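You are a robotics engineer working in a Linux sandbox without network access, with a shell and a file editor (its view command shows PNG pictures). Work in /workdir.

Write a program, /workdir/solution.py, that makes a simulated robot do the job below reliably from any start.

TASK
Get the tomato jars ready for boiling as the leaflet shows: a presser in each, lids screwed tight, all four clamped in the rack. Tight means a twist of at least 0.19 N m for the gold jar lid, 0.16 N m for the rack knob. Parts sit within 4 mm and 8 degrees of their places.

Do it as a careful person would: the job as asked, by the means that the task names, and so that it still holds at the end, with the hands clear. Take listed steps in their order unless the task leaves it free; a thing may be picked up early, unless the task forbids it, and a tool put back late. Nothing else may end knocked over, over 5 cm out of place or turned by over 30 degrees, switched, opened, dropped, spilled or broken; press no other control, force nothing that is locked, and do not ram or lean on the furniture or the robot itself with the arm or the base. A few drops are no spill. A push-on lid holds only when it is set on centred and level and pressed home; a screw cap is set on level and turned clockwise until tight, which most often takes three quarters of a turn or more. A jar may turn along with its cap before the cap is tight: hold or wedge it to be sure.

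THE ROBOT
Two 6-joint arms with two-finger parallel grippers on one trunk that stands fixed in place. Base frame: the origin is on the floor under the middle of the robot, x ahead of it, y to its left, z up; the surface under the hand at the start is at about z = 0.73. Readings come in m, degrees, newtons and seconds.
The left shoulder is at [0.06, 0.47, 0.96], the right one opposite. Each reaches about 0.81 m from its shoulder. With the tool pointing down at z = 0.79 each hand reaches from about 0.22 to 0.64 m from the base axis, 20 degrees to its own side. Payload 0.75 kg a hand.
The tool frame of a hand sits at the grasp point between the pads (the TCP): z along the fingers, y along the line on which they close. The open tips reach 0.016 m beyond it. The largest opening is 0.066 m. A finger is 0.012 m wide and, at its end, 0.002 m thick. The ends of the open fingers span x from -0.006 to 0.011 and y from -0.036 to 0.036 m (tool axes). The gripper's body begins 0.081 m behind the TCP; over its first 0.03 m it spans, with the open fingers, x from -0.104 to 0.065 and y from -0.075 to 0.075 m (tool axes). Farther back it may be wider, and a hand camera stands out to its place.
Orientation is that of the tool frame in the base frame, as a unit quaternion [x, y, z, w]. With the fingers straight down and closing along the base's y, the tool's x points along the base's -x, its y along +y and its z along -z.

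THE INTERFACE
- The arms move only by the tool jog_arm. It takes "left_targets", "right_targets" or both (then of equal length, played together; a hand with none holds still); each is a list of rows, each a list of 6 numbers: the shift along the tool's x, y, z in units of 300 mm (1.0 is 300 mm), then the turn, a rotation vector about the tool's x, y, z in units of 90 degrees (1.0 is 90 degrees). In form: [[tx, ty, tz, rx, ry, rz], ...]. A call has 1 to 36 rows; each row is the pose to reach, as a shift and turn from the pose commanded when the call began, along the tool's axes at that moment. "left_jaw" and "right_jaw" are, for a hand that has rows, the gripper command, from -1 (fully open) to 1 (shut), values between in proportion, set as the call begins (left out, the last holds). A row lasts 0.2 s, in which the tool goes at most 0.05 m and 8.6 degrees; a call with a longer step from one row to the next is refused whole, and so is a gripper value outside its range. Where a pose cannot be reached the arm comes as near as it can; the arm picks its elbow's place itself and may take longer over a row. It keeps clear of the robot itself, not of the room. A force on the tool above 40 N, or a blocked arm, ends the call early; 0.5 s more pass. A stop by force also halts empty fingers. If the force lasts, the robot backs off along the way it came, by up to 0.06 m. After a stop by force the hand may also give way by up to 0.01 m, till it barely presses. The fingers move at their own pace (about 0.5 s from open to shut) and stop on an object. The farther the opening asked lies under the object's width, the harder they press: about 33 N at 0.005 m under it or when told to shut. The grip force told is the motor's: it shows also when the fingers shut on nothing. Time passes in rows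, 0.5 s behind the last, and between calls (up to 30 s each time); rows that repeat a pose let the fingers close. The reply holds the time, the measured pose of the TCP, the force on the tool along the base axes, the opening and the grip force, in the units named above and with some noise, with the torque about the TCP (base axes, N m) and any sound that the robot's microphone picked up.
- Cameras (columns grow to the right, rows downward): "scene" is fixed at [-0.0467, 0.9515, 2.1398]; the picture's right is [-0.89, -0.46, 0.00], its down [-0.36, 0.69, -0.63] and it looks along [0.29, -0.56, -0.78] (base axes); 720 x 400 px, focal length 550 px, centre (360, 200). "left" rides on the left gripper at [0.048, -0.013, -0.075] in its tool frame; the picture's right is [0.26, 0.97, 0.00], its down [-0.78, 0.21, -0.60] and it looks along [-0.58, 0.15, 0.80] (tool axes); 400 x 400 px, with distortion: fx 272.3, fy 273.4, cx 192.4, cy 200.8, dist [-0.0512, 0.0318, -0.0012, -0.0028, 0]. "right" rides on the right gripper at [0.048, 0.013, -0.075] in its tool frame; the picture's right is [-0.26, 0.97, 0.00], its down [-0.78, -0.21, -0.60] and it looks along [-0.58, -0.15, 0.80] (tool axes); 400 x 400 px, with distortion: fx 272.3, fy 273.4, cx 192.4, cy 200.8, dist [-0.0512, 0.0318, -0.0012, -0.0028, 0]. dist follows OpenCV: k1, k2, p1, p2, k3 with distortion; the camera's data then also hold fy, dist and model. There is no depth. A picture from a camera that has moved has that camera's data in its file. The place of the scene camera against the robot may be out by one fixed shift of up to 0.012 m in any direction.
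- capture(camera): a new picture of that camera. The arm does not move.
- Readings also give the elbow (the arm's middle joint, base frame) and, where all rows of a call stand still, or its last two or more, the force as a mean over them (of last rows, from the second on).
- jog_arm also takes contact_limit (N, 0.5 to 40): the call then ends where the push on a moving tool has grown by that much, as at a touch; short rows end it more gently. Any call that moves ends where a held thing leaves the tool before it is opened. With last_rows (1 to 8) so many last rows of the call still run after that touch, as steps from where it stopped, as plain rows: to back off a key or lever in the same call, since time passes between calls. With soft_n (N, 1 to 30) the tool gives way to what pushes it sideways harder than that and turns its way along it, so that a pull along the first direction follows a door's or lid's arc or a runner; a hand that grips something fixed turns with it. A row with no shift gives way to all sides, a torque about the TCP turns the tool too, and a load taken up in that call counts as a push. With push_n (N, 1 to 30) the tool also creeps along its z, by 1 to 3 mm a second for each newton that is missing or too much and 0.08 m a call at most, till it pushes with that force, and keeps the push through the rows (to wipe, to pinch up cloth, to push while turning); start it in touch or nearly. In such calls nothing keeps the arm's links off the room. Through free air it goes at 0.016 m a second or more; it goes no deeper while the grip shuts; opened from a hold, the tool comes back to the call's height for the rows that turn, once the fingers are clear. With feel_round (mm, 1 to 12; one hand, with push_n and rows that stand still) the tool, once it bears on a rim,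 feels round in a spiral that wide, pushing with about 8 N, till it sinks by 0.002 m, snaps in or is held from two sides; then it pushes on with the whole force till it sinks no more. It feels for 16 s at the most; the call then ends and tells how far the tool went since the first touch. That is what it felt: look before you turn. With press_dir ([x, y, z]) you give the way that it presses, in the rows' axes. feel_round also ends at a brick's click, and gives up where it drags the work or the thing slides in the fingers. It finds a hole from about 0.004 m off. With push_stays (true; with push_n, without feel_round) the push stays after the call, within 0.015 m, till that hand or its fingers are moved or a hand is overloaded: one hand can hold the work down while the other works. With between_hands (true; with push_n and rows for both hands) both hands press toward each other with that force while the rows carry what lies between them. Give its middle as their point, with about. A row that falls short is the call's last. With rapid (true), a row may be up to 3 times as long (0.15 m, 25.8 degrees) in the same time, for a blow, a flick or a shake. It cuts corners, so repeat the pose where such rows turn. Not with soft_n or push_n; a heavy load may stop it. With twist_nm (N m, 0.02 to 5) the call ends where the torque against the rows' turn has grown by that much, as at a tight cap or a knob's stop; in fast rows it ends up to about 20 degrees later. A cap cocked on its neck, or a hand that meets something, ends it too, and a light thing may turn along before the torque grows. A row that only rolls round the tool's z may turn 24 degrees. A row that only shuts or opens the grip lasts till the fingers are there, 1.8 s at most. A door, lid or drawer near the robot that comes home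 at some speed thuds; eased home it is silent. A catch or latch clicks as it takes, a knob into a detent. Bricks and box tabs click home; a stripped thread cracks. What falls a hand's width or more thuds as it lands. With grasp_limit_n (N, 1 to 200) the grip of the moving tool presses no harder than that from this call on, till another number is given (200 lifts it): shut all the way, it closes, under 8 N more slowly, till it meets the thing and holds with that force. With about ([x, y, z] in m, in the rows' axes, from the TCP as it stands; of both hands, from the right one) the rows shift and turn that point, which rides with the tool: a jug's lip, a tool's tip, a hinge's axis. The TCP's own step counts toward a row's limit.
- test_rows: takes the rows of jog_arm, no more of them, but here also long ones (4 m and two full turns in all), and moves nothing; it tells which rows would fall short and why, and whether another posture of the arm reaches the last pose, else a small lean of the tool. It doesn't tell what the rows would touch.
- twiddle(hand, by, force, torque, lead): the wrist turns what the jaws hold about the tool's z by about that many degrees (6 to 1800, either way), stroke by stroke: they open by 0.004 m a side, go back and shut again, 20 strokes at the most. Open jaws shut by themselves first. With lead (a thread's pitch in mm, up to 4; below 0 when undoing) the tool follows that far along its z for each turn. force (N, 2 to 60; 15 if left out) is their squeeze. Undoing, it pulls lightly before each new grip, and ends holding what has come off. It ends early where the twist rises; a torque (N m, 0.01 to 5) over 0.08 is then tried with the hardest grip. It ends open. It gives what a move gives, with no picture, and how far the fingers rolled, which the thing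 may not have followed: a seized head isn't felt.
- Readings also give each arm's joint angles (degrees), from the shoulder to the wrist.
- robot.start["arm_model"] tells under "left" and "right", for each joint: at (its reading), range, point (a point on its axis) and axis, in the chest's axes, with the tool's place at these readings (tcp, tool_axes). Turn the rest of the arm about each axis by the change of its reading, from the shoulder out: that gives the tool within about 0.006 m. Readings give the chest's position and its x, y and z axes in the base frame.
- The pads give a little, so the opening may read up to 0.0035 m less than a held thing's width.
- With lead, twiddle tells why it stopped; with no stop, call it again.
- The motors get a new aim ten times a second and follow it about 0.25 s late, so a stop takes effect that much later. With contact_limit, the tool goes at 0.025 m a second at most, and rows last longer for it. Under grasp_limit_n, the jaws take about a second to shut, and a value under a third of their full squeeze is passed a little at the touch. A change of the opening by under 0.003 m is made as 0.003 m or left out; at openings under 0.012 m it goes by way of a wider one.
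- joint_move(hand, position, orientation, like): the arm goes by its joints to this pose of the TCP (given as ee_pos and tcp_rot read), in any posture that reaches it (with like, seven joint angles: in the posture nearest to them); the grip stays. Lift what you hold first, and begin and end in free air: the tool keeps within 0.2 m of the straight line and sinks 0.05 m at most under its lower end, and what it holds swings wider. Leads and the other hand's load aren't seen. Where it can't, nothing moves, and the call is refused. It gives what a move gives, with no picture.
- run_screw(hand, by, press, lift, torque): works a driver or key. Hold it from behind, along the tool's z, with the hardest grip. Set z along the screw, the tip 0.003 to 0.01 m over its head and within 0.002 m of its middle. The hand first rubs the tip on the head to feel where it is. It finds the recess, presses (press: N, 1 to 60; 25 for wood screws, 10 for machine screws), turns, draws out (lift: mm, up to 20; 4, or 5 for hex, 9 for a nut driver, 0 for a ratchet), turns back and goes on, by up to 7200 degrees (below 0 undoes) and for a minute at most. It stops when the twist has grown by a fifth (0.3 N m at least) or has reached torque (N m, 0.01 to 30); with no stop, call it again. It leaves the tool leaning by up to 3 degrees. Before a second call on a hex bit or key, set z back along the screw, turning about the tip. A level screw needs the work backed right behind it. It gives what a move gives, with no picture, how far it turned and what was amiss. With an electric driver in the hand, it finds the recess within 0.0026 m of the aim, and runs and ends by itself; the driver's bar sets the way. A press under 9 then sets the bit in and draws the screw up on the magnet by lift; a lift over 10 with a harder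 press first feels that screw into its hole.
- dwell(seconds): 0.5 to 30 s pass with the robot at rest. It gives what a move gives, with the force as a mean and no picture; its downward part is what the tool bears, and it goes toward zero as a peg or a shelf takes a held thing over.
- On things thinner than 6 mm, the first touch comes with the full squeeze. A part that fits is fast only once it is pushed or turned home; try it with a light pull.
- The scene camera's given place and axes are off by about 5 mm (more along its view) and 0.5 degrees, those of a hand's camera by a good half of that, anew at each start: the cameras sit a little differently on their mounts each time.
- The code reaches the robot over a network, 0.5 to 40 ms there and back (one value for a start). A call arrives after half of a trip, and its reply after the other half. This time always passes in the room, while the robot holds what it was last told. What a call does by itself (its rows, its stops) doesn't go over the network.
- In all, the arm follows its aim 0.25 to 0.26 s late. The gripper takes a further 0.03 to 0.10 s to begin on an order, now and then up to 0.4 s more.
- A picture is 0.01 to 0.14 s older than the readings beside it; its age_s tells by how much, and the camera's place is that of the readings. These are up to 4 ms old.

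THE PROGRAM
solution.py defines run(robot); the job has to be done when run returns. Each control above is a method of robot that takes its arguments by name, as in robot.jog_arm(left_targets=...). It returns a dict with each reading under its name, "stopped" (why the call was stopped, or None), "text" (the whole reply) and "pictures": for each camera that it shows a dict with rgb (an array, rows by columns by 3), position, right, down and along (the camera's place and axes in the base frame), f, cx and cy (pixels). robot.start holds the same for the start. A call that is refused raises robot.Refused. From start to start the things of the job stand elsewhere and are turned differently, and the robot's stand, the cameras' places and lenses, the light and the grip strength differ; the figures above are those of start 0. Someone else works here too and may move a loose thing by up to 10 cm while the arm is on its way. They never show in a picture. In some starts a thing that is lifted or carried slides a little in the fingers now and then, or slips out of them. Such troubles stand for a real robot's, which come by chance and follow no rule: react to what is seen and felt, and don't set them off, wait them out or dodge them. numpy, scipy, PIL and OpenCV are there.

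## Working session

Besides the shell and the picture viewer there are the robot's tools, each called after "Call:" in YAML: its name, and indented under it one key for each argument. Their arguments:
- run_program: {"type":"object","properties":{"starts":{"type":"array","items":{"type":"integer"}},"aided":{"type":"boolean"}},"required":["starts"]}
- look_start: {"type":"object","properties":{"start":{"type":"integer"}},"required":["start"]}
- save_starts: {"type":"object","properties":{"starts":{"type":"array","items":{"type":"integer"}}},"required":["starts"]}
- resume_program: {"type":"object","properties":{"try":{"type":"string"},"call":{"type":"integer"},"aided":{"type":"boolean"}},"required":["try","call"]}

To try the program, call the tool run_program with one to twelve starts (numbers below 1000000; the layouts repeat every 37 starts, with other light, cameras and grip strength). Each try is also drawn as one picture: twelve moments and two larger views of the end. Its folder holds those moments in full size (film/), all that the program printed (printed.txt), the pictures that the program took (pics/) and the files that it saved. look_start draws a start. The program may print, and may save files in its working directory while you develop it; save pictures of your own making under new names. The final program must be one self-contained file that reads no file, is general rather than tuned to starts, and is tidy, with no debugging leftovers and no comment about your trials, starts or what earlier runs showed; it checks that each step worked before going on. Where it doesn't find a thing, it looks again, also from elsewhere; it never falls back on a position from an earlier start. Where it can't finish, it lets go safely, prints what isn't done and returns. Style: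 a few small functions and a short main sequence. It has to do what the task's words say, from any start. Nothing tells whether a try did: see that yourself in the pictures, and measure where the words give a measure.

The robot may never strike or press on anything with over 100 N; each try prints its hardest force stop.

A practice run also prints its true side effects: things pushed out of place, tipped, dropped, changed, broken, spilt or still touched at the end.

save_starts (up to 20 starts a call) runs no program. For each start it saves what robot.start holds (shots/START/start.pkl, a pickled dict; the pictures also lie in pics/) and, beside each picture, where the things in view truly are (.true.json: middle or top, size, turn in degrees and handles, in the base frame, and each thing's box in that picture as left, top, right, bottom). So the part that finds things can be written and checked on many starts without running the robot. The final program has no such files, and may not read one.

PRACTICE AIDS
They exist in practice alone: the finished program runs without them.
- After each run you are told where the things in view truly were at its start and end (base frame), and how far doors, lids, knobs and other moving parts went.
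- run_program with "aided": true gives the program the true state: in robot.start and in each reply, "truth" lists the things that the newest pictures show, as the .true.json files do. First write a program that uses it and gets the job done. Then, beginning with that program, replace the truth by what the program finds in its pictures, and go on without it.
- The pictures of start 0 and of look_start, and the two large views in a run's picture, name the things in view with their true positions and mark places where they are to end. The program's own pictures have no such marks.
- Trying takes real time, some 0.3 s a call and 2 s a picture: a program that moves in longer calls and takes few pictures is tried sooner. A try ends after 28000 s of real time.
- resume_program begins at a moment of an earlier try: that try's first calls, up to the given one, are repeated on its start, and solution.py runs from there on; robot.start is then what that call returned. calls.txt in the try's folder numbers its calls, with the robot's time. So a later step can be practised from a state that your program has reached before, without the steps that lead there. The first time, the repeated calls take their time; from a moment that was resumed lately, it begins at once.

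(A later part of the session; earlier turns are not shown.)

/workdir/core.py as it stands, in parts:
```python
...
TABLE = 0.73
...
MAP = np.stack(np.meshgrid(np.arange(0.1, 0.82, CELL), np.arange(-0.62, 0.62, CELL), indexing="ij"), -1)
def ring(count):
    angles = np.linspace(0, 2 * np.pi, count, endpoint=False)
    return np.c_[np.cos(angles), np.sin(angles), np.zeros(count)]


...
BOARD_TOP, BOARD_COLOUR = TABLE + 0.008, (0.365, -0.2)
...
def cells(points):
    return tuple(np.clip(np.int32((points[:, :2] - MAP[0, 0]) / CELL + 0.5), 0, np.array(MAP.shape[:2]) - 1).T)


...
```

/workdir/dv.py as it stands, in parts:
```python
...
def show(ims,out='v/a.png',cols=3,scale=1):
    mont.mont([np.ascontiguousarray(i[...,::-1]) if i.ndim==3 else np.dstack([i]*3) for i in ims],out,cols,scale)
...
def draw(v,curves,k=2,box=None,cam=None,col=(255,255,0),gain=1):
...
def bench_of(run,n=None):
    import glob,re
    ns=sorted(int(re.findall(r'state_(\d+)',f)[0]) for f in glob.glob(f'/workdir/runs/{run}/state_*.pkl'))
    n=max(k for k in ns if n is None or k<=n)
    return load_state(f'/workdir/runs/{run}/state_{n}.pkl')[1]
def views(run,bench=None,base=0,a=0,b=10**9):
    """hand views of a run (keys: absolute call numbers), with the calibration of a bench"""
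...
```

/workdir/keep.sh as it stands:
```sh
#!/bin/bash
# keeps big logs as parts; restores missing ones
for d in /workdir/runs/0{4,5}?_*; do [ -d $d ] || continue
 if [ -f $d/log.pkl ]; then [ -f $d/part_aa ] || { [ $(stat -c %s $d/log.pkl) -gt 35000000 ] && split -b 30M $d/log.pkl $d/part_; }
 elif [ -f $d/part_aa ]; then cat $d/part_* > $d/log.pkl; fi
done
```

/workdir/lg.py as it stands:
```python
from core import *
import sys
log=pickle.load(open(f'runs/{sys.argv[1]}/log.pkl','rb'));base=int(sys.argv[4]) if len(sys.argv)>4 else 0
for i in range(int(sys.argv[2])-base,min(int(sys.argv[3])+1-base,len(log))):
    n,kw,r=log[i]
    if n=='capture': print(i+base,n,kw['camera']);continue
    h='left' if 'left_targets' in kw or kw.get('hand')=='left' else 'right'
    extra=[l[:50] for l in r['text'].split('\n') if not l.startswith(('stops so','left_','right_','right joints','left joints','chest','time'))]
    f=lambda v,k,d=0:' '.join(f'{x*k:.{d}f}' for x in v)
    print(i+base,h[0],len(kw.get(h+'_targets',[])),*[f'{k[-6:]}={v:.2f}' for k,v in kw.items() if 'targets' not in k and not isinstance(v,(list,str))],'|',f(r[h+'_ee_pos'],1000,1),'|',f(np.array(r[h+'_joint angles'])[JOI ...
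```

Call:
run_program:
  starts: [83,120,74,117,118,129,131,133]
  aided: true

```text
start 83: the program ran to its end; ended at 2587 s after 1434 calls; force stops 2, the hardest at 53 N; side effects: none; picture: runs/051_start83/film.png
truly, at the start (base frame, m): boiling rack middle [0.48, 0.105, 0.794], turned -90.0 degrees; small tomato jar middle [0.499, 0.288, 0.779], turned -167.0 degrees; jar presser middle [0.369, 0.275, 0.745], turned -83.0 degrees; small tomato jar middle [0.511, 0.427, 0.779], turned 68.0 degrees; jar presser middle [0.339, 0.335, 0.738], turned 94.0 degrees; small tomato jar middle [0.605, 0.46, 0.779], turned 154.0 degrees; jar presser middle [0.376, 0.487, 0.746], turned 87.0 degrees; small tomato jar middle [0.613, 0.363, 0.779], turned 87.0 degrees; jar presser middle [0.294, 0.415, 0.738], turned -28.0 degrees; clamp plate middle [0.592, -0.099, 0.748], turned -88.0 degrees; gold jar lid middle [0.388, -0.243, 0.744], turned -83.0 degrees; gold jar lid middle [0.208, -0.056, 0.736], turned -27.0 degrees; gold jar lid middle [0.593, -0.248, 0.744], turned 67.0 degrees; gold jar lid middle [0.483, -0.114, 0.744], turned -158.0 degrees; rack knob middle [0.469, -0.244, 0.748], turned -88.0 degrees; tomato jar board middle [0.515, 0.365, 0.734], turned -90.0 degrees
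truly, at the end (base frame, m): boiling rack middle [0.298, 0.043, 0.794], turned -84.0 degrees; small tomato jar middle [0.257, -0.009, 0.778], turned -41.0 degrees; small tomato jar middle [0.351, 0.002, 0.778], turned -152.0 degrees; small tomato jar middle [0.341, 0.094, 0.778], turned -20.0 degrees; small tomato jar middle [0.247, 0.085, 0.778], turned -81.0 degrees; clamp plate middle [0.298, 0.043, 0.832], turned -56.0 degrees; gold jar lid middle [0.257, -0.009, 0.815], turned 142.0 degrees; gold jar lid middle [0.351, 0.002, 0.815], turned -116.0 degrees; gold jar lid middle [0.247, 0.085, 0.815], turned 18.0 degrees; gold jar lid middle [0.341, 0.094, 0.815], turned 100.0 degrees; rack knob middle [0.298, 0.043, 0.852], turned -48.0 degrees; tomato jar board middle [0.515, 0.365, 0.734], turned -90.0 degrees; jar lid board middle [0.516, -0.157, 0.734], turned -88.0 degrees
Trouble: a lid does not go into its seat
Trouble: a lid does not go into its seat
Trouble: a lid is no longer on its thread
Trouble: no lid is to be seen
Lid 1 is tight at 0.24 N m.
Lid 2 is tight at 0.31 N m.
Lid 3 is tight at 0.26 N m.
Lid 4 is tight at 0.25 N m.
The knob is tight at 0.31 N m.

start 120: the program ran to its end; ended at 1544 s after 796 calls; force stops 0; side effects: none; picture: runs/051_start120/film.png
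truly, at the start (base frame, m): boiling rack middle [0.48, 0.105, 0.794], turned -90.0 degrees; small tomato jar middle [0.499, 0.288, 0.779], turned -167.0 degrees; jar presser middle [0.369, 0.275, 0.745], turned -83.0 degrees; small tomato jar middle [0.511, 0.427, 0.779], turned 68.0 degrees; jar presser middle [0.339, 0.334, 0.738], turned 94.0 degrees; small tomato jar middle [0.605, 0.46, 0.779], turned 154.0 degrees; jar presser middle [0.376, 0.487, 0.746], turned 87.0 degrees; small tomato jar middle [0.613, 0.363, 0.779], turned 87.0 degrees; jar presser middle [0.294, 0.415, 0.738], turned -28.0 degrees; clamp plate middle [0.592, -0.099, 0.748], turned -88.0 degrees; gold jar lid middle [0.388, -0.243, 0.744], turned -83.0 degrees; gold jar lid middle [0.208, -0.056, 0.736], turned -27.0 degrees; gold jar lid middle [0.592, -0.248, 0.744], turned 67.0 degrees; gold jar lid middle [0.483, -0.115, 0.744], turned -158.0 degrees; rack knob middle [0.469, -0.244, 0.748], turned -88.0 degrees; jar lid board middle [0.515, -0.157, 0.734], turned -88.0 degrees
truly, at the end (base frame, m): boiling rack middle [0.301, 0.038, 0.796], turned -84.0 degrees; small tomato jar middle [0.26, -0.014, 0.783], turned 133.0 degrees; jar presser middle [0.369, 0.275, 0.745], turned -83.0 degrees; small tomato jar middle [0.35, -0.002, 0.783], turned 14.0 degrees; jar presser middle [0.326, 0.199, 0.738], turned 69.0 degrees; small tomato jar middle [0.342, 0.087, 0.779], turned 107.0 degrees; jar presser middle [0.376, 0.487, 0.746], turned 87.0 degrees; small tomato jar middle [0.25, 0.077, 0.779], turned 47.0 degrees; jar presser middle [0.298, 0.271, 0.738], turned -51.0 degrees; clamp plate middle [0.592, -0.099, 0.748], turned -87.0 degrees; gold jar lid middle [0.388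, -0.243, 0.744], turned -83.0 degrees; gold jar lid middle [0.298, -0.272, 0.736], turned 13.0 degrees; gold jar lid middle [0.593, -0.248, 0.744], turned 67.0 degrees; gold jar lid middle [0.483, -0.115, 0.744], turned -158.0 degrees; rack knob middle [0.469, -0.245, 0.748], turned -87.0 degrees; tomato jar board middle [0.515, 0.365, 0.734], turned -90.0 degrees
Trouble: a presser is not in its place
Trouble: a presser does not go into its seat
Trouble: a presser does not go all the way down
Trouble: a presser does not go all the way down
Trouble: a presser does not go all the way down
Trouble: a presser does not go all the way down
Trouble: a presser does not go all the way down
Trouble: a presser does not go all the way down
Not done: presser 1

start 74: the program ran to its end; ended at 2134 s after 1181 calls; force stops 1, the hardest at 40 N; side effects: none; picture: runs/051_start74/film.png
truly, at the start (base frame, m): boiling rack middle [0.456, -0.041, 0.794], turned -93.0 degrees; small tomato jar middle [0.481, 0.145, 0.779], turned -45.0 degrees; jar presser middle [0.402, 0.113, 0.746], turned -90.0 degrees; small tomato jar middle [0.591, 0.274, 0.779], turned 78.0 degrees; jar presser middle [0.309, 0.285, 0.738], turned 3.0 degrees; small tomato jar middle [0.634, 0.146, 0.779], turned 171.0 degrees; jar presser middle [0.386, 0.323, 0.746], turned -43.0 degrees; small tomato jar middle [0.488, 0.314, 0.779], turned -77.0 degrees; jar presser middle [0.275, 0.18, 0.738], turned -7.0 degrees; clamp plate middle [0.595, -0.251, 0.748], turned -92.0 degrees; gold jar lid middle [0.403, -0.304, 0.744], turned 41.0 degrees; gold jar lid middle [0.252, -0.263, 0.736], turned 178.0 degrees; gold jar lid middle [0.56, -0.376, 0.744], turned 90.0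 degrees; gold jar lid middle [0.489, -0.306, 0.744], turned -92.0 degrees; rack knob middle [0.468, -0.21, 0.748], turned -93.0 degrees; jar lid board middle [0.513, -0.302, 0.734], turned -92.0 degrees
truly, at the end (base frame, m): boiling rack middle [0.298, 0.003, 0.794], turned -84.0 degrees; small tomato jar middle [0.257, -0.046, 0.778], turned 136.0 degrees; small tomato jar middle [0.34, 0.053, 0.778], turned -135.0 degrees; small tomato jar middle [0.248, 0.043, 0.778], turned -30.0 degrees; small tomato jar middle [0.348, -0.036, 0.778], turned -38.0 degrees; clamp plate middle [0.297, 0.004, 0.832], turned -51.0 degrees; gold jar lid middle [0.257, -0.046, 0.815], turned -41.0 degrees; gold jar lid middle [0.348, -0.036, 0.815], turned -87.0 degrees; gold jar lid middle [0.248, 0.043, 0.815], turned 45.0 degrees; gold jar lid middle [0.34, 0.053, 0.815], turned -165.0 degrees; rack knob middle [0.298, 0.003, 0.852], turned -43.0 degrees; jar lid board middle [0.513, -0.302, 0.734], turned -92.0 degrees; tomato jar board middle [0.515, 0.215, 0.734], turned -90.0 degrees
Trouble: the rack does not slide
Trouble: a jar slipped out of the fingers
Lid 1 is tight at 0.26 N m.
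Lid 2 is tight at 0.25 N m.
Lid 3 is tight at 0.25 N m.
Lid 4 is tight at 0.24 N m.
The knob is tight at 0.36 N m.

start 117: the program ran to its end; ended at 1940 s after 1104 calls; force stops 0; side effects: none; picture: runs/051_start117/film.png
truly, at the start (base frame, m): boiling rack middle [0.441, -0.101, 0.794], turned -92.0 degrees; small tomato jar middle [0.476, 0.084, 0.779], turned -90.0 degrees; jar presser middle [0.369, 0.068, 0.745], turned -48.0 degrees; small tomato jar middle [0.484, 0.226, 0.779], turned -103.0 degrees; jar presser middle [0.291, 0.276, 0.738], turned -161.0 degrees; small tomato jar middle [0.559, 0.121, 0.779], turned -49.0 degrees; jar presser middle [0.324, 0.154, 0.738], turned -100.0 degrees; small tomato jar middle [0.598, 0.255, 0.779], turned -137.0 degrees; jar presser middle [0.404, 0.271, 0.746], turned -90.0 degrees; clamp plate middle [0.594, -0.3, 0.748], turned -90.0 degrees; gold jar lid middle [0.405, -0.27, 0.744], turned -90.0 degrees; gold jar lid middle [0.45, -0.373, 0.744], turned 114.0 degrees; gold jar lid middle [0.487, -0.27, 0.744], turned -90.0 degrees; gold jar lid middle [0.556, -0.426, 0.744], turned -76.0 degrees; rack knob middle [0.465, -0.44, 0.748], turned -90.0 degrees; tomato jar board middle [0.516, 0.168, 0.734], turned -90.0 degrees
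truly, at the end (base frame, m): boiling rack middle [0.301, -0.034, 0.794], turned -93.0 degrees; small tomato jar middle [0.253, -0.08, 0.778], turned 134.0 degrees; small tomato jar middle [0.344, -0.081, 0.778], turned -48.0 degrees; small tomato jar middle [0.259, 0.014, 0.778], turned 176.0 degrees; small tomato jar middle [0.35, 0.009, 0.778], turned 51.0 degrees; clamp plate middle [0.302, -0.034, 0.832], turned -43.0 degrees; gold jar lid middle [0.344, -0.081, 0.815], turned -150.0 degrees; gold jar lid middle [0.253, -0.08, 0.815], turned -15.0 degrees; gold jar lid middle [0.35, 0.009, 0.815], turned -173.0 degrees; gold jar lid middle [0.259, 0.014, 0.815], turned -99.0 degrees; rack knob middle [0.301, -0.034, 0.852], turned -34.0 degrees; tomato jar board middle [0.516, 0.168, 0.734], turned -90.0 degrees; jar lid board middle [0.515, -0.355, 0.734], turned -90.0 degrees; orange t-shirt middle [0.627, 0.458, 0.767], its own corners (two of the hem, then the upper outer ends) [[0.559, 0.456, 0.738], [0.615, 0.46, 0.737], [0.659, 0.363, 0.737], [0.572, 0.535, 0.737]], the middle of its top edge [0.73, 0.447, 0.738], 21% lying open; small wash basket middle [0.63, 0.448, 0.763], turned -90.0 degrees
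Lid 1 is tight at 0.25 N m.
Lid 2 is tight at 0.27 N m.
Lid 3 is tight at 0.25 N m.
Lid 4 is tight at 0.26 N m.
The knob is tight at 0.25 N m.

start 118: the program ran to its end; ended at 2188 s after 1227 calls; force stops 1, the hardest at 40 N; side effects: none; picture: runs/051_start118/film.png
truly, at the start (base frame, m): boiling rack middle [0.42, -0.098, 0.794], turned 180.0 degrees; small tomato jar middle [0.464, 0.08, 0.779], turned -90.0 degrees; jar presser middle [0.373, 0.067, 0.746], turned -143.0 degrees; small tomato jar middle [0.5, 0.251, 0.779], turned 179.0 degrees; jar presser middle [0.391, 0.131, 0.746], turned -90.0 degrees; small tomato jar middle [0.578, 0.07, 0.779], turned 56.0 degrees; jar presser middle [0.278, 0.279, 0.738], turned -92.0 degrees; small tomato jar middle [0.602, 0.201, 0.779], turned -17.0 degrees; jar presser middle [0.272, 0.17, 0.738], turned -64.0 degrees; clamp plate middle [0.594, -0.3, 0.748], turned -90.0 degrees; gold jar lid middle [0.405, -0.27, 0.744], turned -90.0 degrees; gold jar lid middle [0.262, -0.326, 0.736], turned -141.0 degrees; gold jar lid middle [0.487, -0.27, 0.744], turned -90.0 degrees; gold jar lid middle [0.536, -0.456, 0.744], turned 169.0 degrees; rack knob middle [0.465, -0.44, 0.748], turned -90.0 degrees; jar lid board middle [0.515, -0.355, 0.734], turned -90.0 degrees
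truly, at the end (base frame, m): boiling rack middle [0.302, -0.047, 0.794], turned 178.0 degrees; small tomato jar middle [0.254, -0.091, 0.778], turned 157.0 degrees; small tomato jar middle [0.346, -0.093, 0.778], turned 73.0 degrees; small tomato jar middle [0.259, -0.001, 0.778], turned -132.0 degrees; small tomato jar middle [0.348, -0.001, 0.778], turned 141.0 degrees; clamp plate middle [0.302, -0.047, 0.832], turned -43.0 degrees; gold jar lid middle [0.254, -0.091, 0.815], turned 177.0 degrees; gold jar lid middle [0.346, -0.093, 0.815], turned 105.0 degrees; gold jar lid middle [0.348, -0.001, 0.815], turned 167.0 degrees; gold jar lid middle [0.259, -0.001, 0.815], turned 163.0 degrees; rack knob middle [0.302, -0.047, 0.852], turned -24.0 degrees; tomato jar board middle [0.504, 0.165, 0.734], turned -90.0 degrees; jar lid board middle [0.515, -0.351, 0.734], turned -90.0 degrees; orange t-shirt middle [0.626, 0.458, 0.767], its own corners (two of the hem, then the upper outer ends) [[0.559, 0.456, 0.738], [0.615, 0.46, 0.737], [0.659, 0.363, 0.737], [0.572, 0.535, 0.737]], the middle of its top edge [0.73, 0.447, 0.738], 21% lying open
Trouble: the left arm cannot put a presser there
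Trouble: a lid is no longer where it was
Lid 1 is tight at 0.27 N m.
Lid 2 is tight at 0.25 N m.
Lid 3 is tight at 0.24 N m.
Lid 4 is tight at 0.21 N m.
The knob is tight at 0.29 N m.

start 129: the program ran to its end; ended at 1984 s after 1144 calls; force stops 0; side effects: none; picture: runs/051_start129/film.png
truly, at the start (base frame, m): boiling rack middle [0.48, -0.095, 0.794], turned -90.0 degrees; small tomato jar middle [0.47, 0.057, 0.779], turned -9.0 degrees; jar presser middle [0.382, 0.097, 0.746], turned 159.0 degrees; small tomato jar middle [0.475, 0.18, 0.779], turned -90.0 degrees; jar presser middle [0.313, 0.29, 0.738], turned 56.0 degrees; small tomato jar middle [0.565, 0.08, 0.779], turned -90.0 degrees; jar presser middle [0.407, 0.231, 0.746], turned -88.0 degrees; small tomato jar middle [0.604, 0.17, 0.779], turned -69.0 degrees; jar presser middle [0.332, 0.209, 0.738], turned -65.0 degrees; clamp plate middle [0.593, -0.29, 0.748], turned -88.0 degrees; gold jar lid middle [0.38, -0.463, 0.742], turned -136.0 degrees; gold jar lid middle [0.363, -0.363, 0.742], turned 113.0 degrees; gold jar lid middle [0.485, -0.264, 0.744], turned -88.0 degrees; gold jar lid middle [0.558, -0.419, 0.744], turned -100.0 degrees; rack knob middle [0.47, -0.435, 0.748], turned -88.0 degrees; tomato jar board middle [0.515, 0.165, 0.734], turned -90.0 degrees
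truly, at the end (base frame, m): boiling rack middle [0.3, -0.034, 0.794], turned -100.0 degrees; small tomato jar middle [0.247, -0.073, 0.778], turned 95.0 degrees; small tomato jar middle [0.337, -0.086, 0.778], turned 2.0 degrees; small tomato jar middle [0.262, 0.02, 0.778], turned 40.0 degrees; small tomato jar middle [0.355, 0.002, 0.778], turned 116.0 degrees; clamp plate middle [0.3, -0.034, 0.832], turned -43.0 degrees; gold jar lid middle [0.337, -0.086, 0.815], turned -174.0 degrees; gold jar lid middle [0.247, -0.073, 0.815], turned -119.0 degrees; gold jar lid middle [0.355, 0.002, 0.815], turned -178.0 degrees; gold jar lid middle [0.262, 0.02, 0.815], turned 151.0 degrees; rack knob middle [0.3, -0.034, 0.852], turned -25.0 degrees; tomato jar board middle [0.515, 0.165, 0.734], turned -90.0 degrees; jar lid board middle [0.516, -0.348, 0.734], turned -88.0 degrees; orange t-shirt middle [0.627, 0.458, 0.767], its own corners (two of the hem, then the upper outer ends) [[0.559, 0.456, 0.738], [0.615, 0.46, 0.737], [0.659, 0.363, 0.737], [0.572, 0.535, 0.737]], the middle of its top edge [0.73, 0.447, 0.738], 21% lying open; small wash basket middle [0.63, 0.448, 0.763], turned -90.0 degrees
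Lid 1 is tight at 0.29 N m.
Lid 2 is tight at 0.30 N m.
Lid 3 is tight at 0.26 N m.
Lid 4 is tight at 0.27 N m.
The knob is tight at 0.34 N m.

start 131: the program ran to its end; ended at 2261 s after 1260 calls; force stops 1, the hardest at 43 N; side effects: none; picture: runs/051_start131/film.png
truly, at the start (base frame, m): boiling rack middle [0.433, -0.091, 0.794], turned -92.0 degrees; small tomato jar middle [0.475, 0.08, 0.779], turned -90.0 degrees; jar presser middle [0.402, 0.063, 0.746], turned -90.0 degrees; small tomato jar middle [0.559, 0.164, 0.779], turned 157.0 degrees; jar presser middle [0.386, 0.203, 0.746], turned 133.0 degrees; small tomato jar middle [0.606, 0.064, 0.779], turned -44.0 degrees; jar presser middle [0.301, 0.242, 0.738], turned -157.0 degrees; small tomato jar middle [0.527, 0.264, 0.779], turned 21.0 degrees; jar presser middle [0.402, 0.267, 0.746], turned -90.0 degrees; clamp plate middle [0.594, -0.3, 0.748], turned -90.0 degrees; gold jar lid middle [0.387, -0.481, 0.742], turned 24.0 degrees; gold jar lid middle [0.36, -0.371, 0.741], turned -85.0 degrees; gold jar lid middle [0.487, -0.27, 0.744], turned -90.0 degrees; gold jar lid middle [0.491, -0.36, 0.744], turned -90.0 degrees; rack knob middle [0.465, -0.44, 0.748], turned -90.0 degrees; jar lid board middle [0.515, -0.355, 0.734], turned -90.0 degrees
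truly, at the end (base frame, m): boiling rack middle [0.299, -0.03, 0.794], turned -90.0 degrees; small tomato jar middle [0.252, -0.075, 0.778], turned 153.0 degrees; jar presser middle [0.251, 0.018, 0.807], turned 62.0 degrees; small tomato jar middle [0.346, 0.015, 0.778], turned -19.0 degrees; small tomato jar middle [0.251, 0.017, 0.778], turned 125.0 degrees; small tomato jar middle [0.344, -0.075, 0.778], turned 20.0 degrees; jar presser middle [0.346, 0.016, 0.807], turned 112.0 degrees; clamp plate middle [0.299, -0.029, 0.832], turned -43.0 degrees; gold jar lid middle [0.252, -0.075, 0.815], turned -40.0 degrees; gold jar lid middle [0.344, -0.075, 0.815], turned 172.0 degrees; gold jar lid middle [0.251, 0.017, 0.815], turned -161.0 degrees; gold jar lid middle [0.346, 0.015, 0.815], turned -172.0 degrees; rack knob middle [0.299, -0.03, 0.852], turned -33.0 degrees; jar lid board middle [0.515, -0.354, 0.734], turned -90.0 degrees; tomato jar board middle [0.516, 0.166, 0.734], turned -90.0 degrees; orange t-shirt middle [0.626, 0.458, 0.767], its own corners (two of the hem, then the upper outer ends) [[0.559, 0.456, 0.738], [0.615, 0.46, 0.737], [0.659, 0.363, 0.737], [0.572, 0.535, 0.737]], the middle of its top edge [0.73, 0.447, 0.738], 21% lying open
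Trouble: a jar is not in its place
Trouble: a presser is no longer where it was
Trouble: a lid does not go into its seat
Lid 1 is tight at 0.21 N m.
Lid 2 is tight at 0.26 N m.
Lid 3 is tight at 0.25 N m.
Lid 4 is tight at 0.26 N m.
The knob is tight at 0.34 N m.

start 133: the program ran to its end; ended at 1909 s after 1080 calls; force stops 1, the hardest at 42 N; side effects: none; picture: runs/051_start133/film.png
truly, at the start (base frame, m): boiling rack middle [0.516, -0.097, 0.794], turned -90.0 degrees; small tomato jar middle [0.452, 0.096, 0.779], turned 68.0 degrees; jar presser middle [0.534, 0.207, 0.746], turned -140.0 degrees; small tomato jar middle [0.619, 0.26, 0.779], turned 78.0 degrees; jar presser middle [0.335, 0.169, 0.738], turned -158.0 degrees; small tomato jar middle [0.668, 0.083, 0.779], turned -147.0 degrees; jar presser middle [0.455, 0.268, 0.746], turned -35.0 degrees; small tomato jar middle [0.542, 0.103, 0.779], turned 10.0 degrees; jar presser middle [0.375, 0.245, 0.738], turned 59.0 degrees; clamp plate middle [0.682, -0.427, 0.748], turned -21.0 degrees; gold jar lid middle [0.321, -0.278, 0.736], turned -67.0 degrees; gold jar lid middle [0.467, -0.365, 0.744], turned -92.0 degrees; gold jar lid middle [0.675, -0.289, 0.744], turned -133.0 degrees; gold jar lid middle [0.564, -0.283, 0.744], turned 84.0 degrees; rack knob middle [0.52, -0.447, 0.748], turned -92.0 degrees; jar lid board middle [0.573, -0.364, 0.734], turned -92.0 degrees
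truly, at the end (base frame, m): boiling rack middle [0.304, 0.004, 0.794], turned -99.0 degrees; small tomato jar middle [0.342, -0.047, 0.778], turned 44.0 degrees; small tomato jar middle [0.251, -0.033, 0.778], turned -18.0 degrees; small tomato jar middle [0.265, 0.058, 0.778], turned 12.0 degrees; small tomato jar middle [0.356, 0.043, 0.778], turned 142.0 degrees; clamp plate middle [0.305, 0.005, 0.832], turned 35.0 degrees; gold jar lid middle [0.342, -0.047, 0.815], turned -152.0 degrees; gold jar lid middle [0.251, -0.033, 0.815], turned -165.0 degrees; gold jar lid middle [0.265, 0.058, 0.815], turned -175.0 degrees; gold jar lid middle [0.356, 0.043, 0.815], turned -61.0 degrees; rack knob middle [0.304, 0.004, 0.852], turned -23.0 degrees; tomato jar board middle [0.565, 0.165, 0.734], turned -90.0 degrees; jar lid board middle [0.573, -0.364, 0.734], turned -92.0 degrees
Lid 1 is tight at 0.33 N m.
Lid 2 is tight at 0.28 N m.
Lid 3 is tight at 0.25 N m.
Lid 4 is tight at 0.24 N m.
The knob is tight at 0.28 N m.
```

```bash
cd /workdir && bash keep.sh; sed -n 1,75p runs/051_start120/log.txt | cut -c1-170
```

```text
0 == calibrate_arms []
37 done measuring the rack 57s
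37 == survey []
70 rack [478.81 109.12] 0.92
70 survey [('c', 592, -93), ('j', 509, 431), ('j', 600, 465), ('j', 609, 368), ('j', 495, 292), ('l', 389, -240), ('l', 483, -110), ('l', 207, -54), ('l', 594, -243), ('k
70 done looking over the table 72s
70 == pack ['jar', 0]
74   fit lid [207.78 -54.12 730.86] 1.2 0.84 0.9
74   plan [25.51 28.  ]
78   fit lid [207.41 -53.99 731.23] 0.2 0.96 0.92
89   gripped 55.2 [ 4.47  0.16 12.49]
94   held [-1.41 -0.13 -1.57 -1.17  0.01  0.  ] 0.94
105 rack [478.78 109.11] 0.95
105   plan [29.42  4.  ]
107 rack [478.51 109.48] 0.99
110   gripped 7.3 [ 2.88 -0.09  5.44]
111   slid [309.25  87.74 730.  ] [310.53  94.15 728.63] [9.3, -10.3, -8.7]
112   slid [300.  46. 730.] [293.93  45.68 734.3 ] [-5.6, 12.2, -5.0]
119 rack [299.73  39.1 ] 0.7
123   fit jar [507.53 431.75 738.27] 0.1 0.85 0.96
123   plan [28.97  0.  ]
127   fit jar [507.23 432.01 738.33] 0.3 0.9 0.96
130   gripped 55.6 [ 3.35 -0.    9.36]
136   held [ 0.53  0.06 -0.24  0.07  0.26  0.  ] 0.79
137   watch [-0.01  1.96  0.49] 0.81
138   over [-0.25  0.85 27.26]
140   down [-0.22  0.09  4.36] [-0.6, 0.5, 9.2]
146 rack [300.09  38.15] 0.76
146   fit jar [350.52   0.12 741.39] 1.8 0.82 0.79
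146 done jar 1 144s
146 == pack ['jar', 1]
150   fit jar [496.66 292.08 737.73] 0.3 0.84 0.91
150   plan [29.76  0.  ]
153   fit jar [496.21 292.52 737.73] 0.3 0.87 0.96
160   gripped 55.9 [ 3.2  -0.22 10.84]
164   held [ 1.1  -0.03  4.55  0.37  0.4  -0.  ] 0.82
165   watch [-0.32  2.51  0.82] 0.85
166   over [-0.42  0.47 28.72]
168   down [-1.33  0.28  1.71] [-1.2, 0.3, 6.5]
174 rack [301.31  39.22] 0.72
174   fit jar [261.87 -11.08 739.5 ] 4.3 0.7 0.81
174 done jar 2 57s
174 == pack ['jar', 2]
178   fit jar [601.43 465.71 738.21] 0.2 0.82 0.96
178   plan [28.63  0.  ]
185   fit jar [600.63 466.35 738.55] 0.6 0.86 0.95
194   gripped 56.3 [ 2.89 -0.01  6.55]
199   held [0.54 0.16 2.08 0.01 0.18 0.  ] 0.8
200   watch [-2.84 -0.4   0.94] 0.83
201   over [-0.32 -0.15 28.51]
203   down [-0.58 -0.21  1.13] [-3.4, 3.9, 7.2]
209 rack [299.71  38.53] 0.74
209   fit jar [340.11  88.68 737.71] 3.0 0.83 0.9
209 done jar 3 61s
209 == pack ['jar', 3]
213   fit jar [609.65 368.44 738.12] 0.3 0.85 0.95
213   plan [29.32  4.  ]
217   fit jar [609.51 368.82 738.23] 0.5 0.88 0.96
220   gripped 56.1 [ 3.39 -0.03  8.08]
225   held [ 0.95  0.23 -0.54 -0.07  0.19  0.  ] 0.79
226   watch [0.19 2.25 0.3 ] 0.86
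229   over [-1.33 -0.37 28.06]
231   down [-1.36 -0.2   1.27] [-1.6, 2.1, 7.6]
237 rack [300.1   38.27] 0.72
237   fit jar [247.84  78.44 737.94] 1.9 0.82 0.85
237 done jar 4 56s
237 == pack ['presser', 0]
241   fit presser [291.09 418.03 730.43] 1.3 0.98 0.84
241   plan [28.87  0.  ]
245   fit presser [291.16 417.99 730.41] 0.6 0.94 0.74
250   gripped 10.7 [ 3.27 -0.08 10.23]
254   held [ 0.67  0.14 -0.68 -0.35 -0.11  0.  ] 0.94
255   watch [0.08 2.32 0.28] 0.86
258   over [ 0.19 -0.59 26.6 ]
260   down [ 0.8  -1.48  4.84] [2.2, -5.2, 12.7]
```

View /workdir/runs/051_start120/film.png

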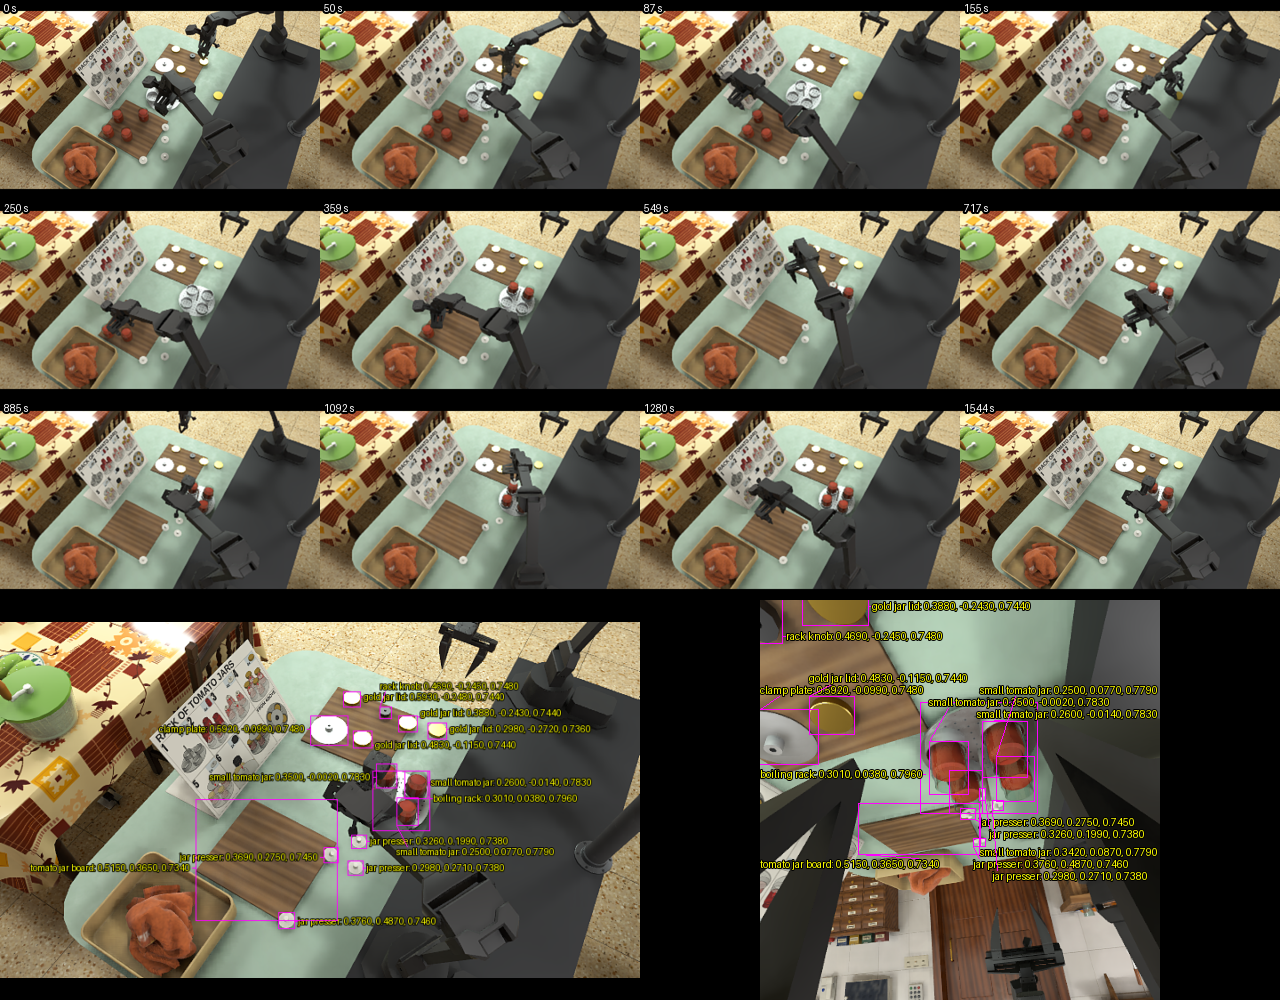

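```bash
cd /workdir && python lg.py 051_start120 109 116; cat > t92.py <<'E'
from dv import *
run='051_start120';b=bench_of(run,70);vs=views(run,b,0,116,146)
g=b.ground;im=np.zeros((*g.shape,3),np.uint8);im[:]=(120,200,150);im[g>TABLE+.001]=(150,100,60);im[g>TABLE+.02]=(40,40,40)
for c,col in(((.3,.046),(255,255,255)),((.2997,.0391),(255,0,0))):
    p=cells(np.array(c+(0,))+ring(200)*.102);im[p]=col
im=cv2.resize(im[:200,210:410][::-1,::-1],(400,400),interpolation=cv2.INTER_NEAREST)
edge=(g>TABLE+.001)&(g<TABLE+.02);edge=edge&~(cv2.erode(np.uint8(edge),np.ones((3,3)))>0)
pts=np.c_[MAP[edge],np.full(edge.sum(),BOARD_TOP)];pts=pts[pts[:,0]<.5]
show([im]+[draw(v,[pts],k=1) for v in [vs[k] for k in sorted(vs)[:2]+sorted(vs)[-3:]]],cols=3)
E
python t92.py
```

```text
109 l 10 | 480.7 102.1 834.3 | 40 45 63 3 66 1 | 21.6 | 2 -2 3 | -0.06
110 l 3 ft_jaw=1.00 | 480.4 102.0 834.2 | 40 45 63 3 66 1 | 7.3 | -5 5 3 | 0.1
111 l 28 | 312.0 85.7 832.6 | 56 28 95 2 52 18 | 7.6 | 9 -10 -9 | -0.07
112 l 10 | 294.5 38.5 838.8 | 61 32 86 2 56 22 | 7.6 | -6 12 -5 | -0.09
113 l 5 | 295.4 36.9 836.8 | 61 32 86 2 56 22 | 7.6 | 2 -1 -1 | -0.09
114 l 3 ft_jaw=0.55 | 295.4 36.9 836.8 | 61 32 87 2 56 22 | 14.5 | -1 4 -0 | -0.09
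115 l 8 | 296.4 36.2 896.6 | 61 28 82 2 64 22 | 14.5 | 0 0 -6 | -0.02
116 l 7 ft_jaw=-1.00 | 238.6 65.2 901.4 | 68 16 100 -5 54 46 | 65.9 | 6 -11 -2 | -0.07
```

View /workdir/v/a.png

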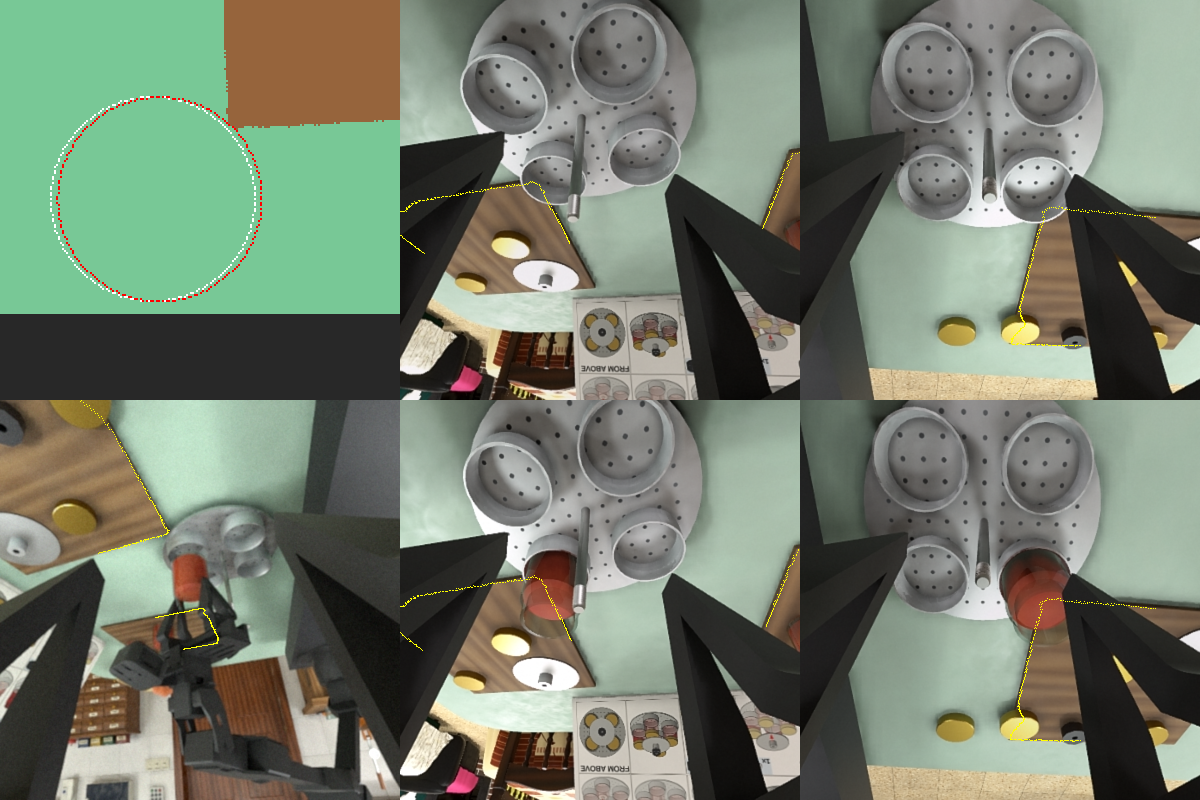

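```bash
cd /workdir && grep -h "seated" runs/051_*/log.txt | awk '{$1="";print}' | tr '\n' ';' | sed 's/ seated //g'; echo; grep -B8 "TROUBLE a lid does not go" runs/051_start83/log.txt runs/051_start131/log.txt -h| cut -c1-150; echo ------; grep -B6 -A32 "no longer on its thread" runs/051_start83/log.txt | cut -c1-190
```

```text
[0.21 0.33 0.25] 0.5;[-0.55 0.35 0.75] 1.0;[-0.31 1.11 0.34] 0.5;[0.29 0.99 0.19] 0.1;[2.28 5.4 0.4 ] 2.1;[ 1.31 -3.45 2.8 ] 1.0;[0.32 0.99 0.36] 0.3;[-0.2 1.72 0.81] 0.6;[-0.55 1.23 0.84] 0.8;[ 0.4 1.27 -0.17] 0.6;[ 2.02 -7.77 26.09] 2.4;[0.33 0.59 0.8 ] 0.7;[-0.21 0.32 1.09] 0.8;[0.15 0.74 0.23] 0.5;[-0.4 1.15 0.51] 0.5;[0.51 0.16 0.31] 0.4;[ 1.58 -3.83 2.15] 0.7;[ 1.16 -1.75 17.8 ] 3.4;[ 0.35 -0.1 1.02] 0.1;[0.06 0.94 1.32] 0.7;[3.17 6.91 3.73] 5.9;[ 0.78 -2.09 1.18] 0.2;[ 0.4 -0.01 1.08] 0.1;[ 0.21 -2.45 1.17] 0.2;[-0.32 0.39 1.04] 0.1;[-0.22 -0.01 1.49] 1.0;[-0.31 1.33 1.27] 0.1;[0.24 1.28 1.73] 0.3;[0.81 1.79 0.85] 0.6;[0.16 0.55 1.27] 1.1;[0.44 0.27 0.94] 0.3;[-0.39 2.28 0.44] 0.3;[ 1.5 -0.15 -1.27] 1.3;[ 0.61 -3.4 0.42] 0.8;[0.93 0.53 1.04] 0.2;[0.57 0.67 0.7 ] 0.4;[0.89 1.64 3.28] 5.7;[ 0.96 3.17 19.98] 8.4;[ 1.15 -1.07 0.08] 0.1;[0.53 1.07 0.6 ] 0.0;[ -3.75 -3.18 -10.69] 3.8;
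427   plan [26.88 24.  ]
433   fit lid [ 483.74 -109.56  738.58] 0.6 0.85 0.75
436   gripped 54.6 [ 3.15  0.02 10.34]
440   held [-0.03 -0.08 -0.79 -0.08  0.44 -0.  ] 0.87
441   watch [-0.21 -0.24  0.5 ] 0.83
444   over [ 0.15  0.75 10.65]
446   held [ 1.06 -0.01 -1.03  0.02  6.47  0.  ] 0.83
446   seated [0.89 1.64 3.28] 5.7
446 TROUBLE a lid does not go into its seat
--
507   fit lid [ 278.98 -236.55  806.53] 0.2 0.92 0.85
510   gripped 55.3 [ 3.14 -0.   10.69]
515   held [-2.51  0.44  1.67  0.53 -6.33 -0.  ] 0.5
516   watch [ 0.03 -0.04  0.14] 0.77
522   over [ 0.03 -1.    8.17]
523   caught [338.4   98.58 820.36]
525   held [ -4.88   0.67 -12.23   0.86   3.07   0.  ] 0.61
525   seated [ 0.96  3.17 19.98] 8.4
525 TROUBLE a lid does not go into its seat
--
522   fit lid [ 495.81 -358.22  738.87] 1.1 0.89 0.98
527   gripped 54.2 [ 1.8   0.06 11.35]
531   held [ 0.94  0.02 -3.91 -1.16  0.8   0.  ] 0.94
532   watch [-0.27 -1.46  0.36] 0.93
537   over [-0.34 -0.89  7.73]
538   caught [349.96  21.81 819.33]
540   held [ 1.56 -0.05 -3.49  0.28  6.86 -0.  ] 0.89
540   seated [3.17 6.91 3.73] 5.9
540 TROUBLE a lid does not go into its seat
------
632 rack [297.77  46.05] 0.84
632   fit lid [246.29  86.38 814.01] 0.6 0.89 0.99
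632 done lid 4 60s
632 == tighten_lid [0]
637 rack [297.3  45.6] 0.97
637   fit lid [348.61   5.31 813.55] 0.1 0.4 0.01
637 TROUBLE a lid is no longer on its thread
672 rack [297.27  46.14] 0.85
706 rack [297.18  46.05] 0.84
706 survey [('c', 592, -92), ('k', 471, -239)]
706 == tighten_lid [0]
706 TROUBLE no lid is to be seen
742 rack [297.2   46.09] 0.84
742 survey [('c', 592, -92), ('k', 471, -240), ('l', 373, -23)]
742 == tighten_lid [0]
746 rack [297.5   46.04] 0.89
750   fit lid [376.12 -22.14 805.69] 35.5 0.61 0.95
750   plan [27.79  4.  ]
750   dip 18 895
754   fit lid [376.95 -21.74 807.2 ] 36.5 0.56 0.97
759   gripped 56.0 [ 3.27 -0.   10.6 ]
764   held [ 3.85  1.05 -1.32 -5.34 15.13  0.  ] 0.72
766   held [ 0.82 -0.35 -1.33 -1.31  3.63  0.  ] 0.81
769   held [ 0.57  0.05 -0.64 -0.49  6.91  0.  ] 0.78
772   watch [0.06 0.37 0.09] 0.87
783   over [-1.03 -1.74  7.21]
784   caught [345.55  11.01 816.78]
786   held [-8.91 -0.28 -6.61 -0.93 -4.38 -0.  ] 0.3
786   seated [ -3.75  -3.18 -10.69] 3.8
786   down [ -3.75  -3.18 -10.69] [-0.7, -2.2, -0.3]
792 rack [297.61  45.73] 0.88
792   fit lid [347.53   5.56 813.98] 0.1 0.92 0.98
797 rack [297.03  44.9 ] 0.96
797   fit lid [348.22   4.59 812.59] 0.4 0.81 0.39
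802   watch [ 0.06 -0.34  0.74] 0.89
819   rub 0 0 [-0.67  0.78 -3.41] [0.11 0.14 0.1  0.15 0.13 0.13 0.1  0.11 0.12 0.14 0.11 0.13] [-3.2, 4.3, 29.5]
834   rub 0 1 [ 2.05 -1.01 -0.27] [0.1  0.29 0.29 0.3  0.27 0.32] [-0.5, -0.7, 34.3]
836    twist 0.203 angle 350 jar -47
849   rub 0 -1 [-2.98  1.38 -0.04] [0.23 0.23 0.37 0.32 0.33 0.23] [7.8, -14.5, 33.8]
```

```bash
cd /workdir && grep -B10 -A12 "TROUBLE the left arm cannot" runs/051_start118/log.txt | cut -c1-150; echo; grep -B12 -A14 "TROUBLE a jar is not" runs/051_start131/log.txt | cut -c1-150
```

```text
244   down [ 0.34 -2.88  1.05] [0.0, 3.6, 8.2]
250 rack [298.76 -44.31] 0.97
250   fit jar [253.83   1.29 736.61] 0.3 0.83 0.84
250 done jar 4 59s
250 == pack ['presser', 0]
254   fit presser [274.49 282.34 731.34] 0.5 0.93 0.98
254   plan [24.8 20. ]
257   fit presser [274.11 281.66 730.37] 0.4 0.82 0.87
262   gripped 10.5 [ 3.34  0.1  10.18]
266   held [-1.35  0.14 -0.01 -0.47 -6.27 -0.  ] 0.77
267 TROUBLE the left arm cannot put a presser there
272   held [ 0.48 -0.11 -0.86 -0.23  1.69 -0.  ] 0.65
314 rack [299.13 -44.79] 0.91
314 survey [('c', 592, -295), ('l', 261, -324), ('l', 540, -453), ('l', 485, -266), ('l', 403, -267), ('k', 467, -439), ('p', 303, 270), ('p', 387, 13
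314 == pack ['presser', 0]
319 rack [298.44 -44.36] 0.92
323   fit presser [303.57 269.83 731.18] 0.7 0.88 0.99
323   plan [25.07 20.  ]
326   fit presser [303.11 268.87 730.16] 0.6 0.86 0.96
329   gripped 10.5 [ 2.76 -0.02 10.73]
334   held [-0.3   0.14 -0.39  0.02 -4.6  -0.  ] 0.78
336   held [ 0.47 -0.25 -2.07  0.31 -0.02 -0.  ] 0.79
337   watch [ 0.17 -0.85 -0.44] 0.94

169 done jar 2 66s
169 == pack ['jar', 2]
173   fit jar [561.32 168.61 737.79] 0.4 0.89 0.95
173   plan [28.07 12.  ]
176   fit jar [561.31 168.81 737.69] 0.7 0.86 0.97
179   gripped 55.8 [3.91 0.32 9.85]
183   held [ 0.14 -0.23 -0.91  0.01 -0.05  0.  ] 0.71
184   watch [-0.66 -1.33  0.28] 0.85
187   over [-0.79  0.44 28.85]
189   down [ 0.56 -3.05  4.85] [-4.9, 4.8, 10.1]
195 rack [304.68 -26.97] 0.71
195   fit jar [346.23  19.45 745.9 ] 2.0 0.66 0.78
195 TROUBLE a jar is not in its place
230 rack [303.86 -27.59] 0.76
230 survey [('j', 346, 16), ('c', 598, -297), ('j', 610, 66), ('l', 390, -478), ('l', 495, -358), ('l', 493, -268), ('l', 365, -368), ('k', 469, -438)
230 == pack ['jar', 2]
235 rack [304.09 -27.09] 0.76
239   fit jar [343.94  21.2  747.1 ] 4.1 0.64 0.78
239   plan [28.41  4.  ]
242   fit jar [343.86  20.72 747.17] 4.4 0.55 0.65
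245   gripped 56.3 [1.67 0.73 5.34]
249   held [ 2.44 -1.09  4.51  0.5   1.28 -0.  ] 0.56
250   watch [-0.69 -0.73 -0.84] 0.93
251   over [-0.18 -0.08 27.74]
252   caught [351.04  18.03 763.72]
254   held [-6.63  1.32  3.84 -0.9  -0.8   0.  ] 0.58
254   seated [ 1.16 -1.75 17.8 ] 3.4
```

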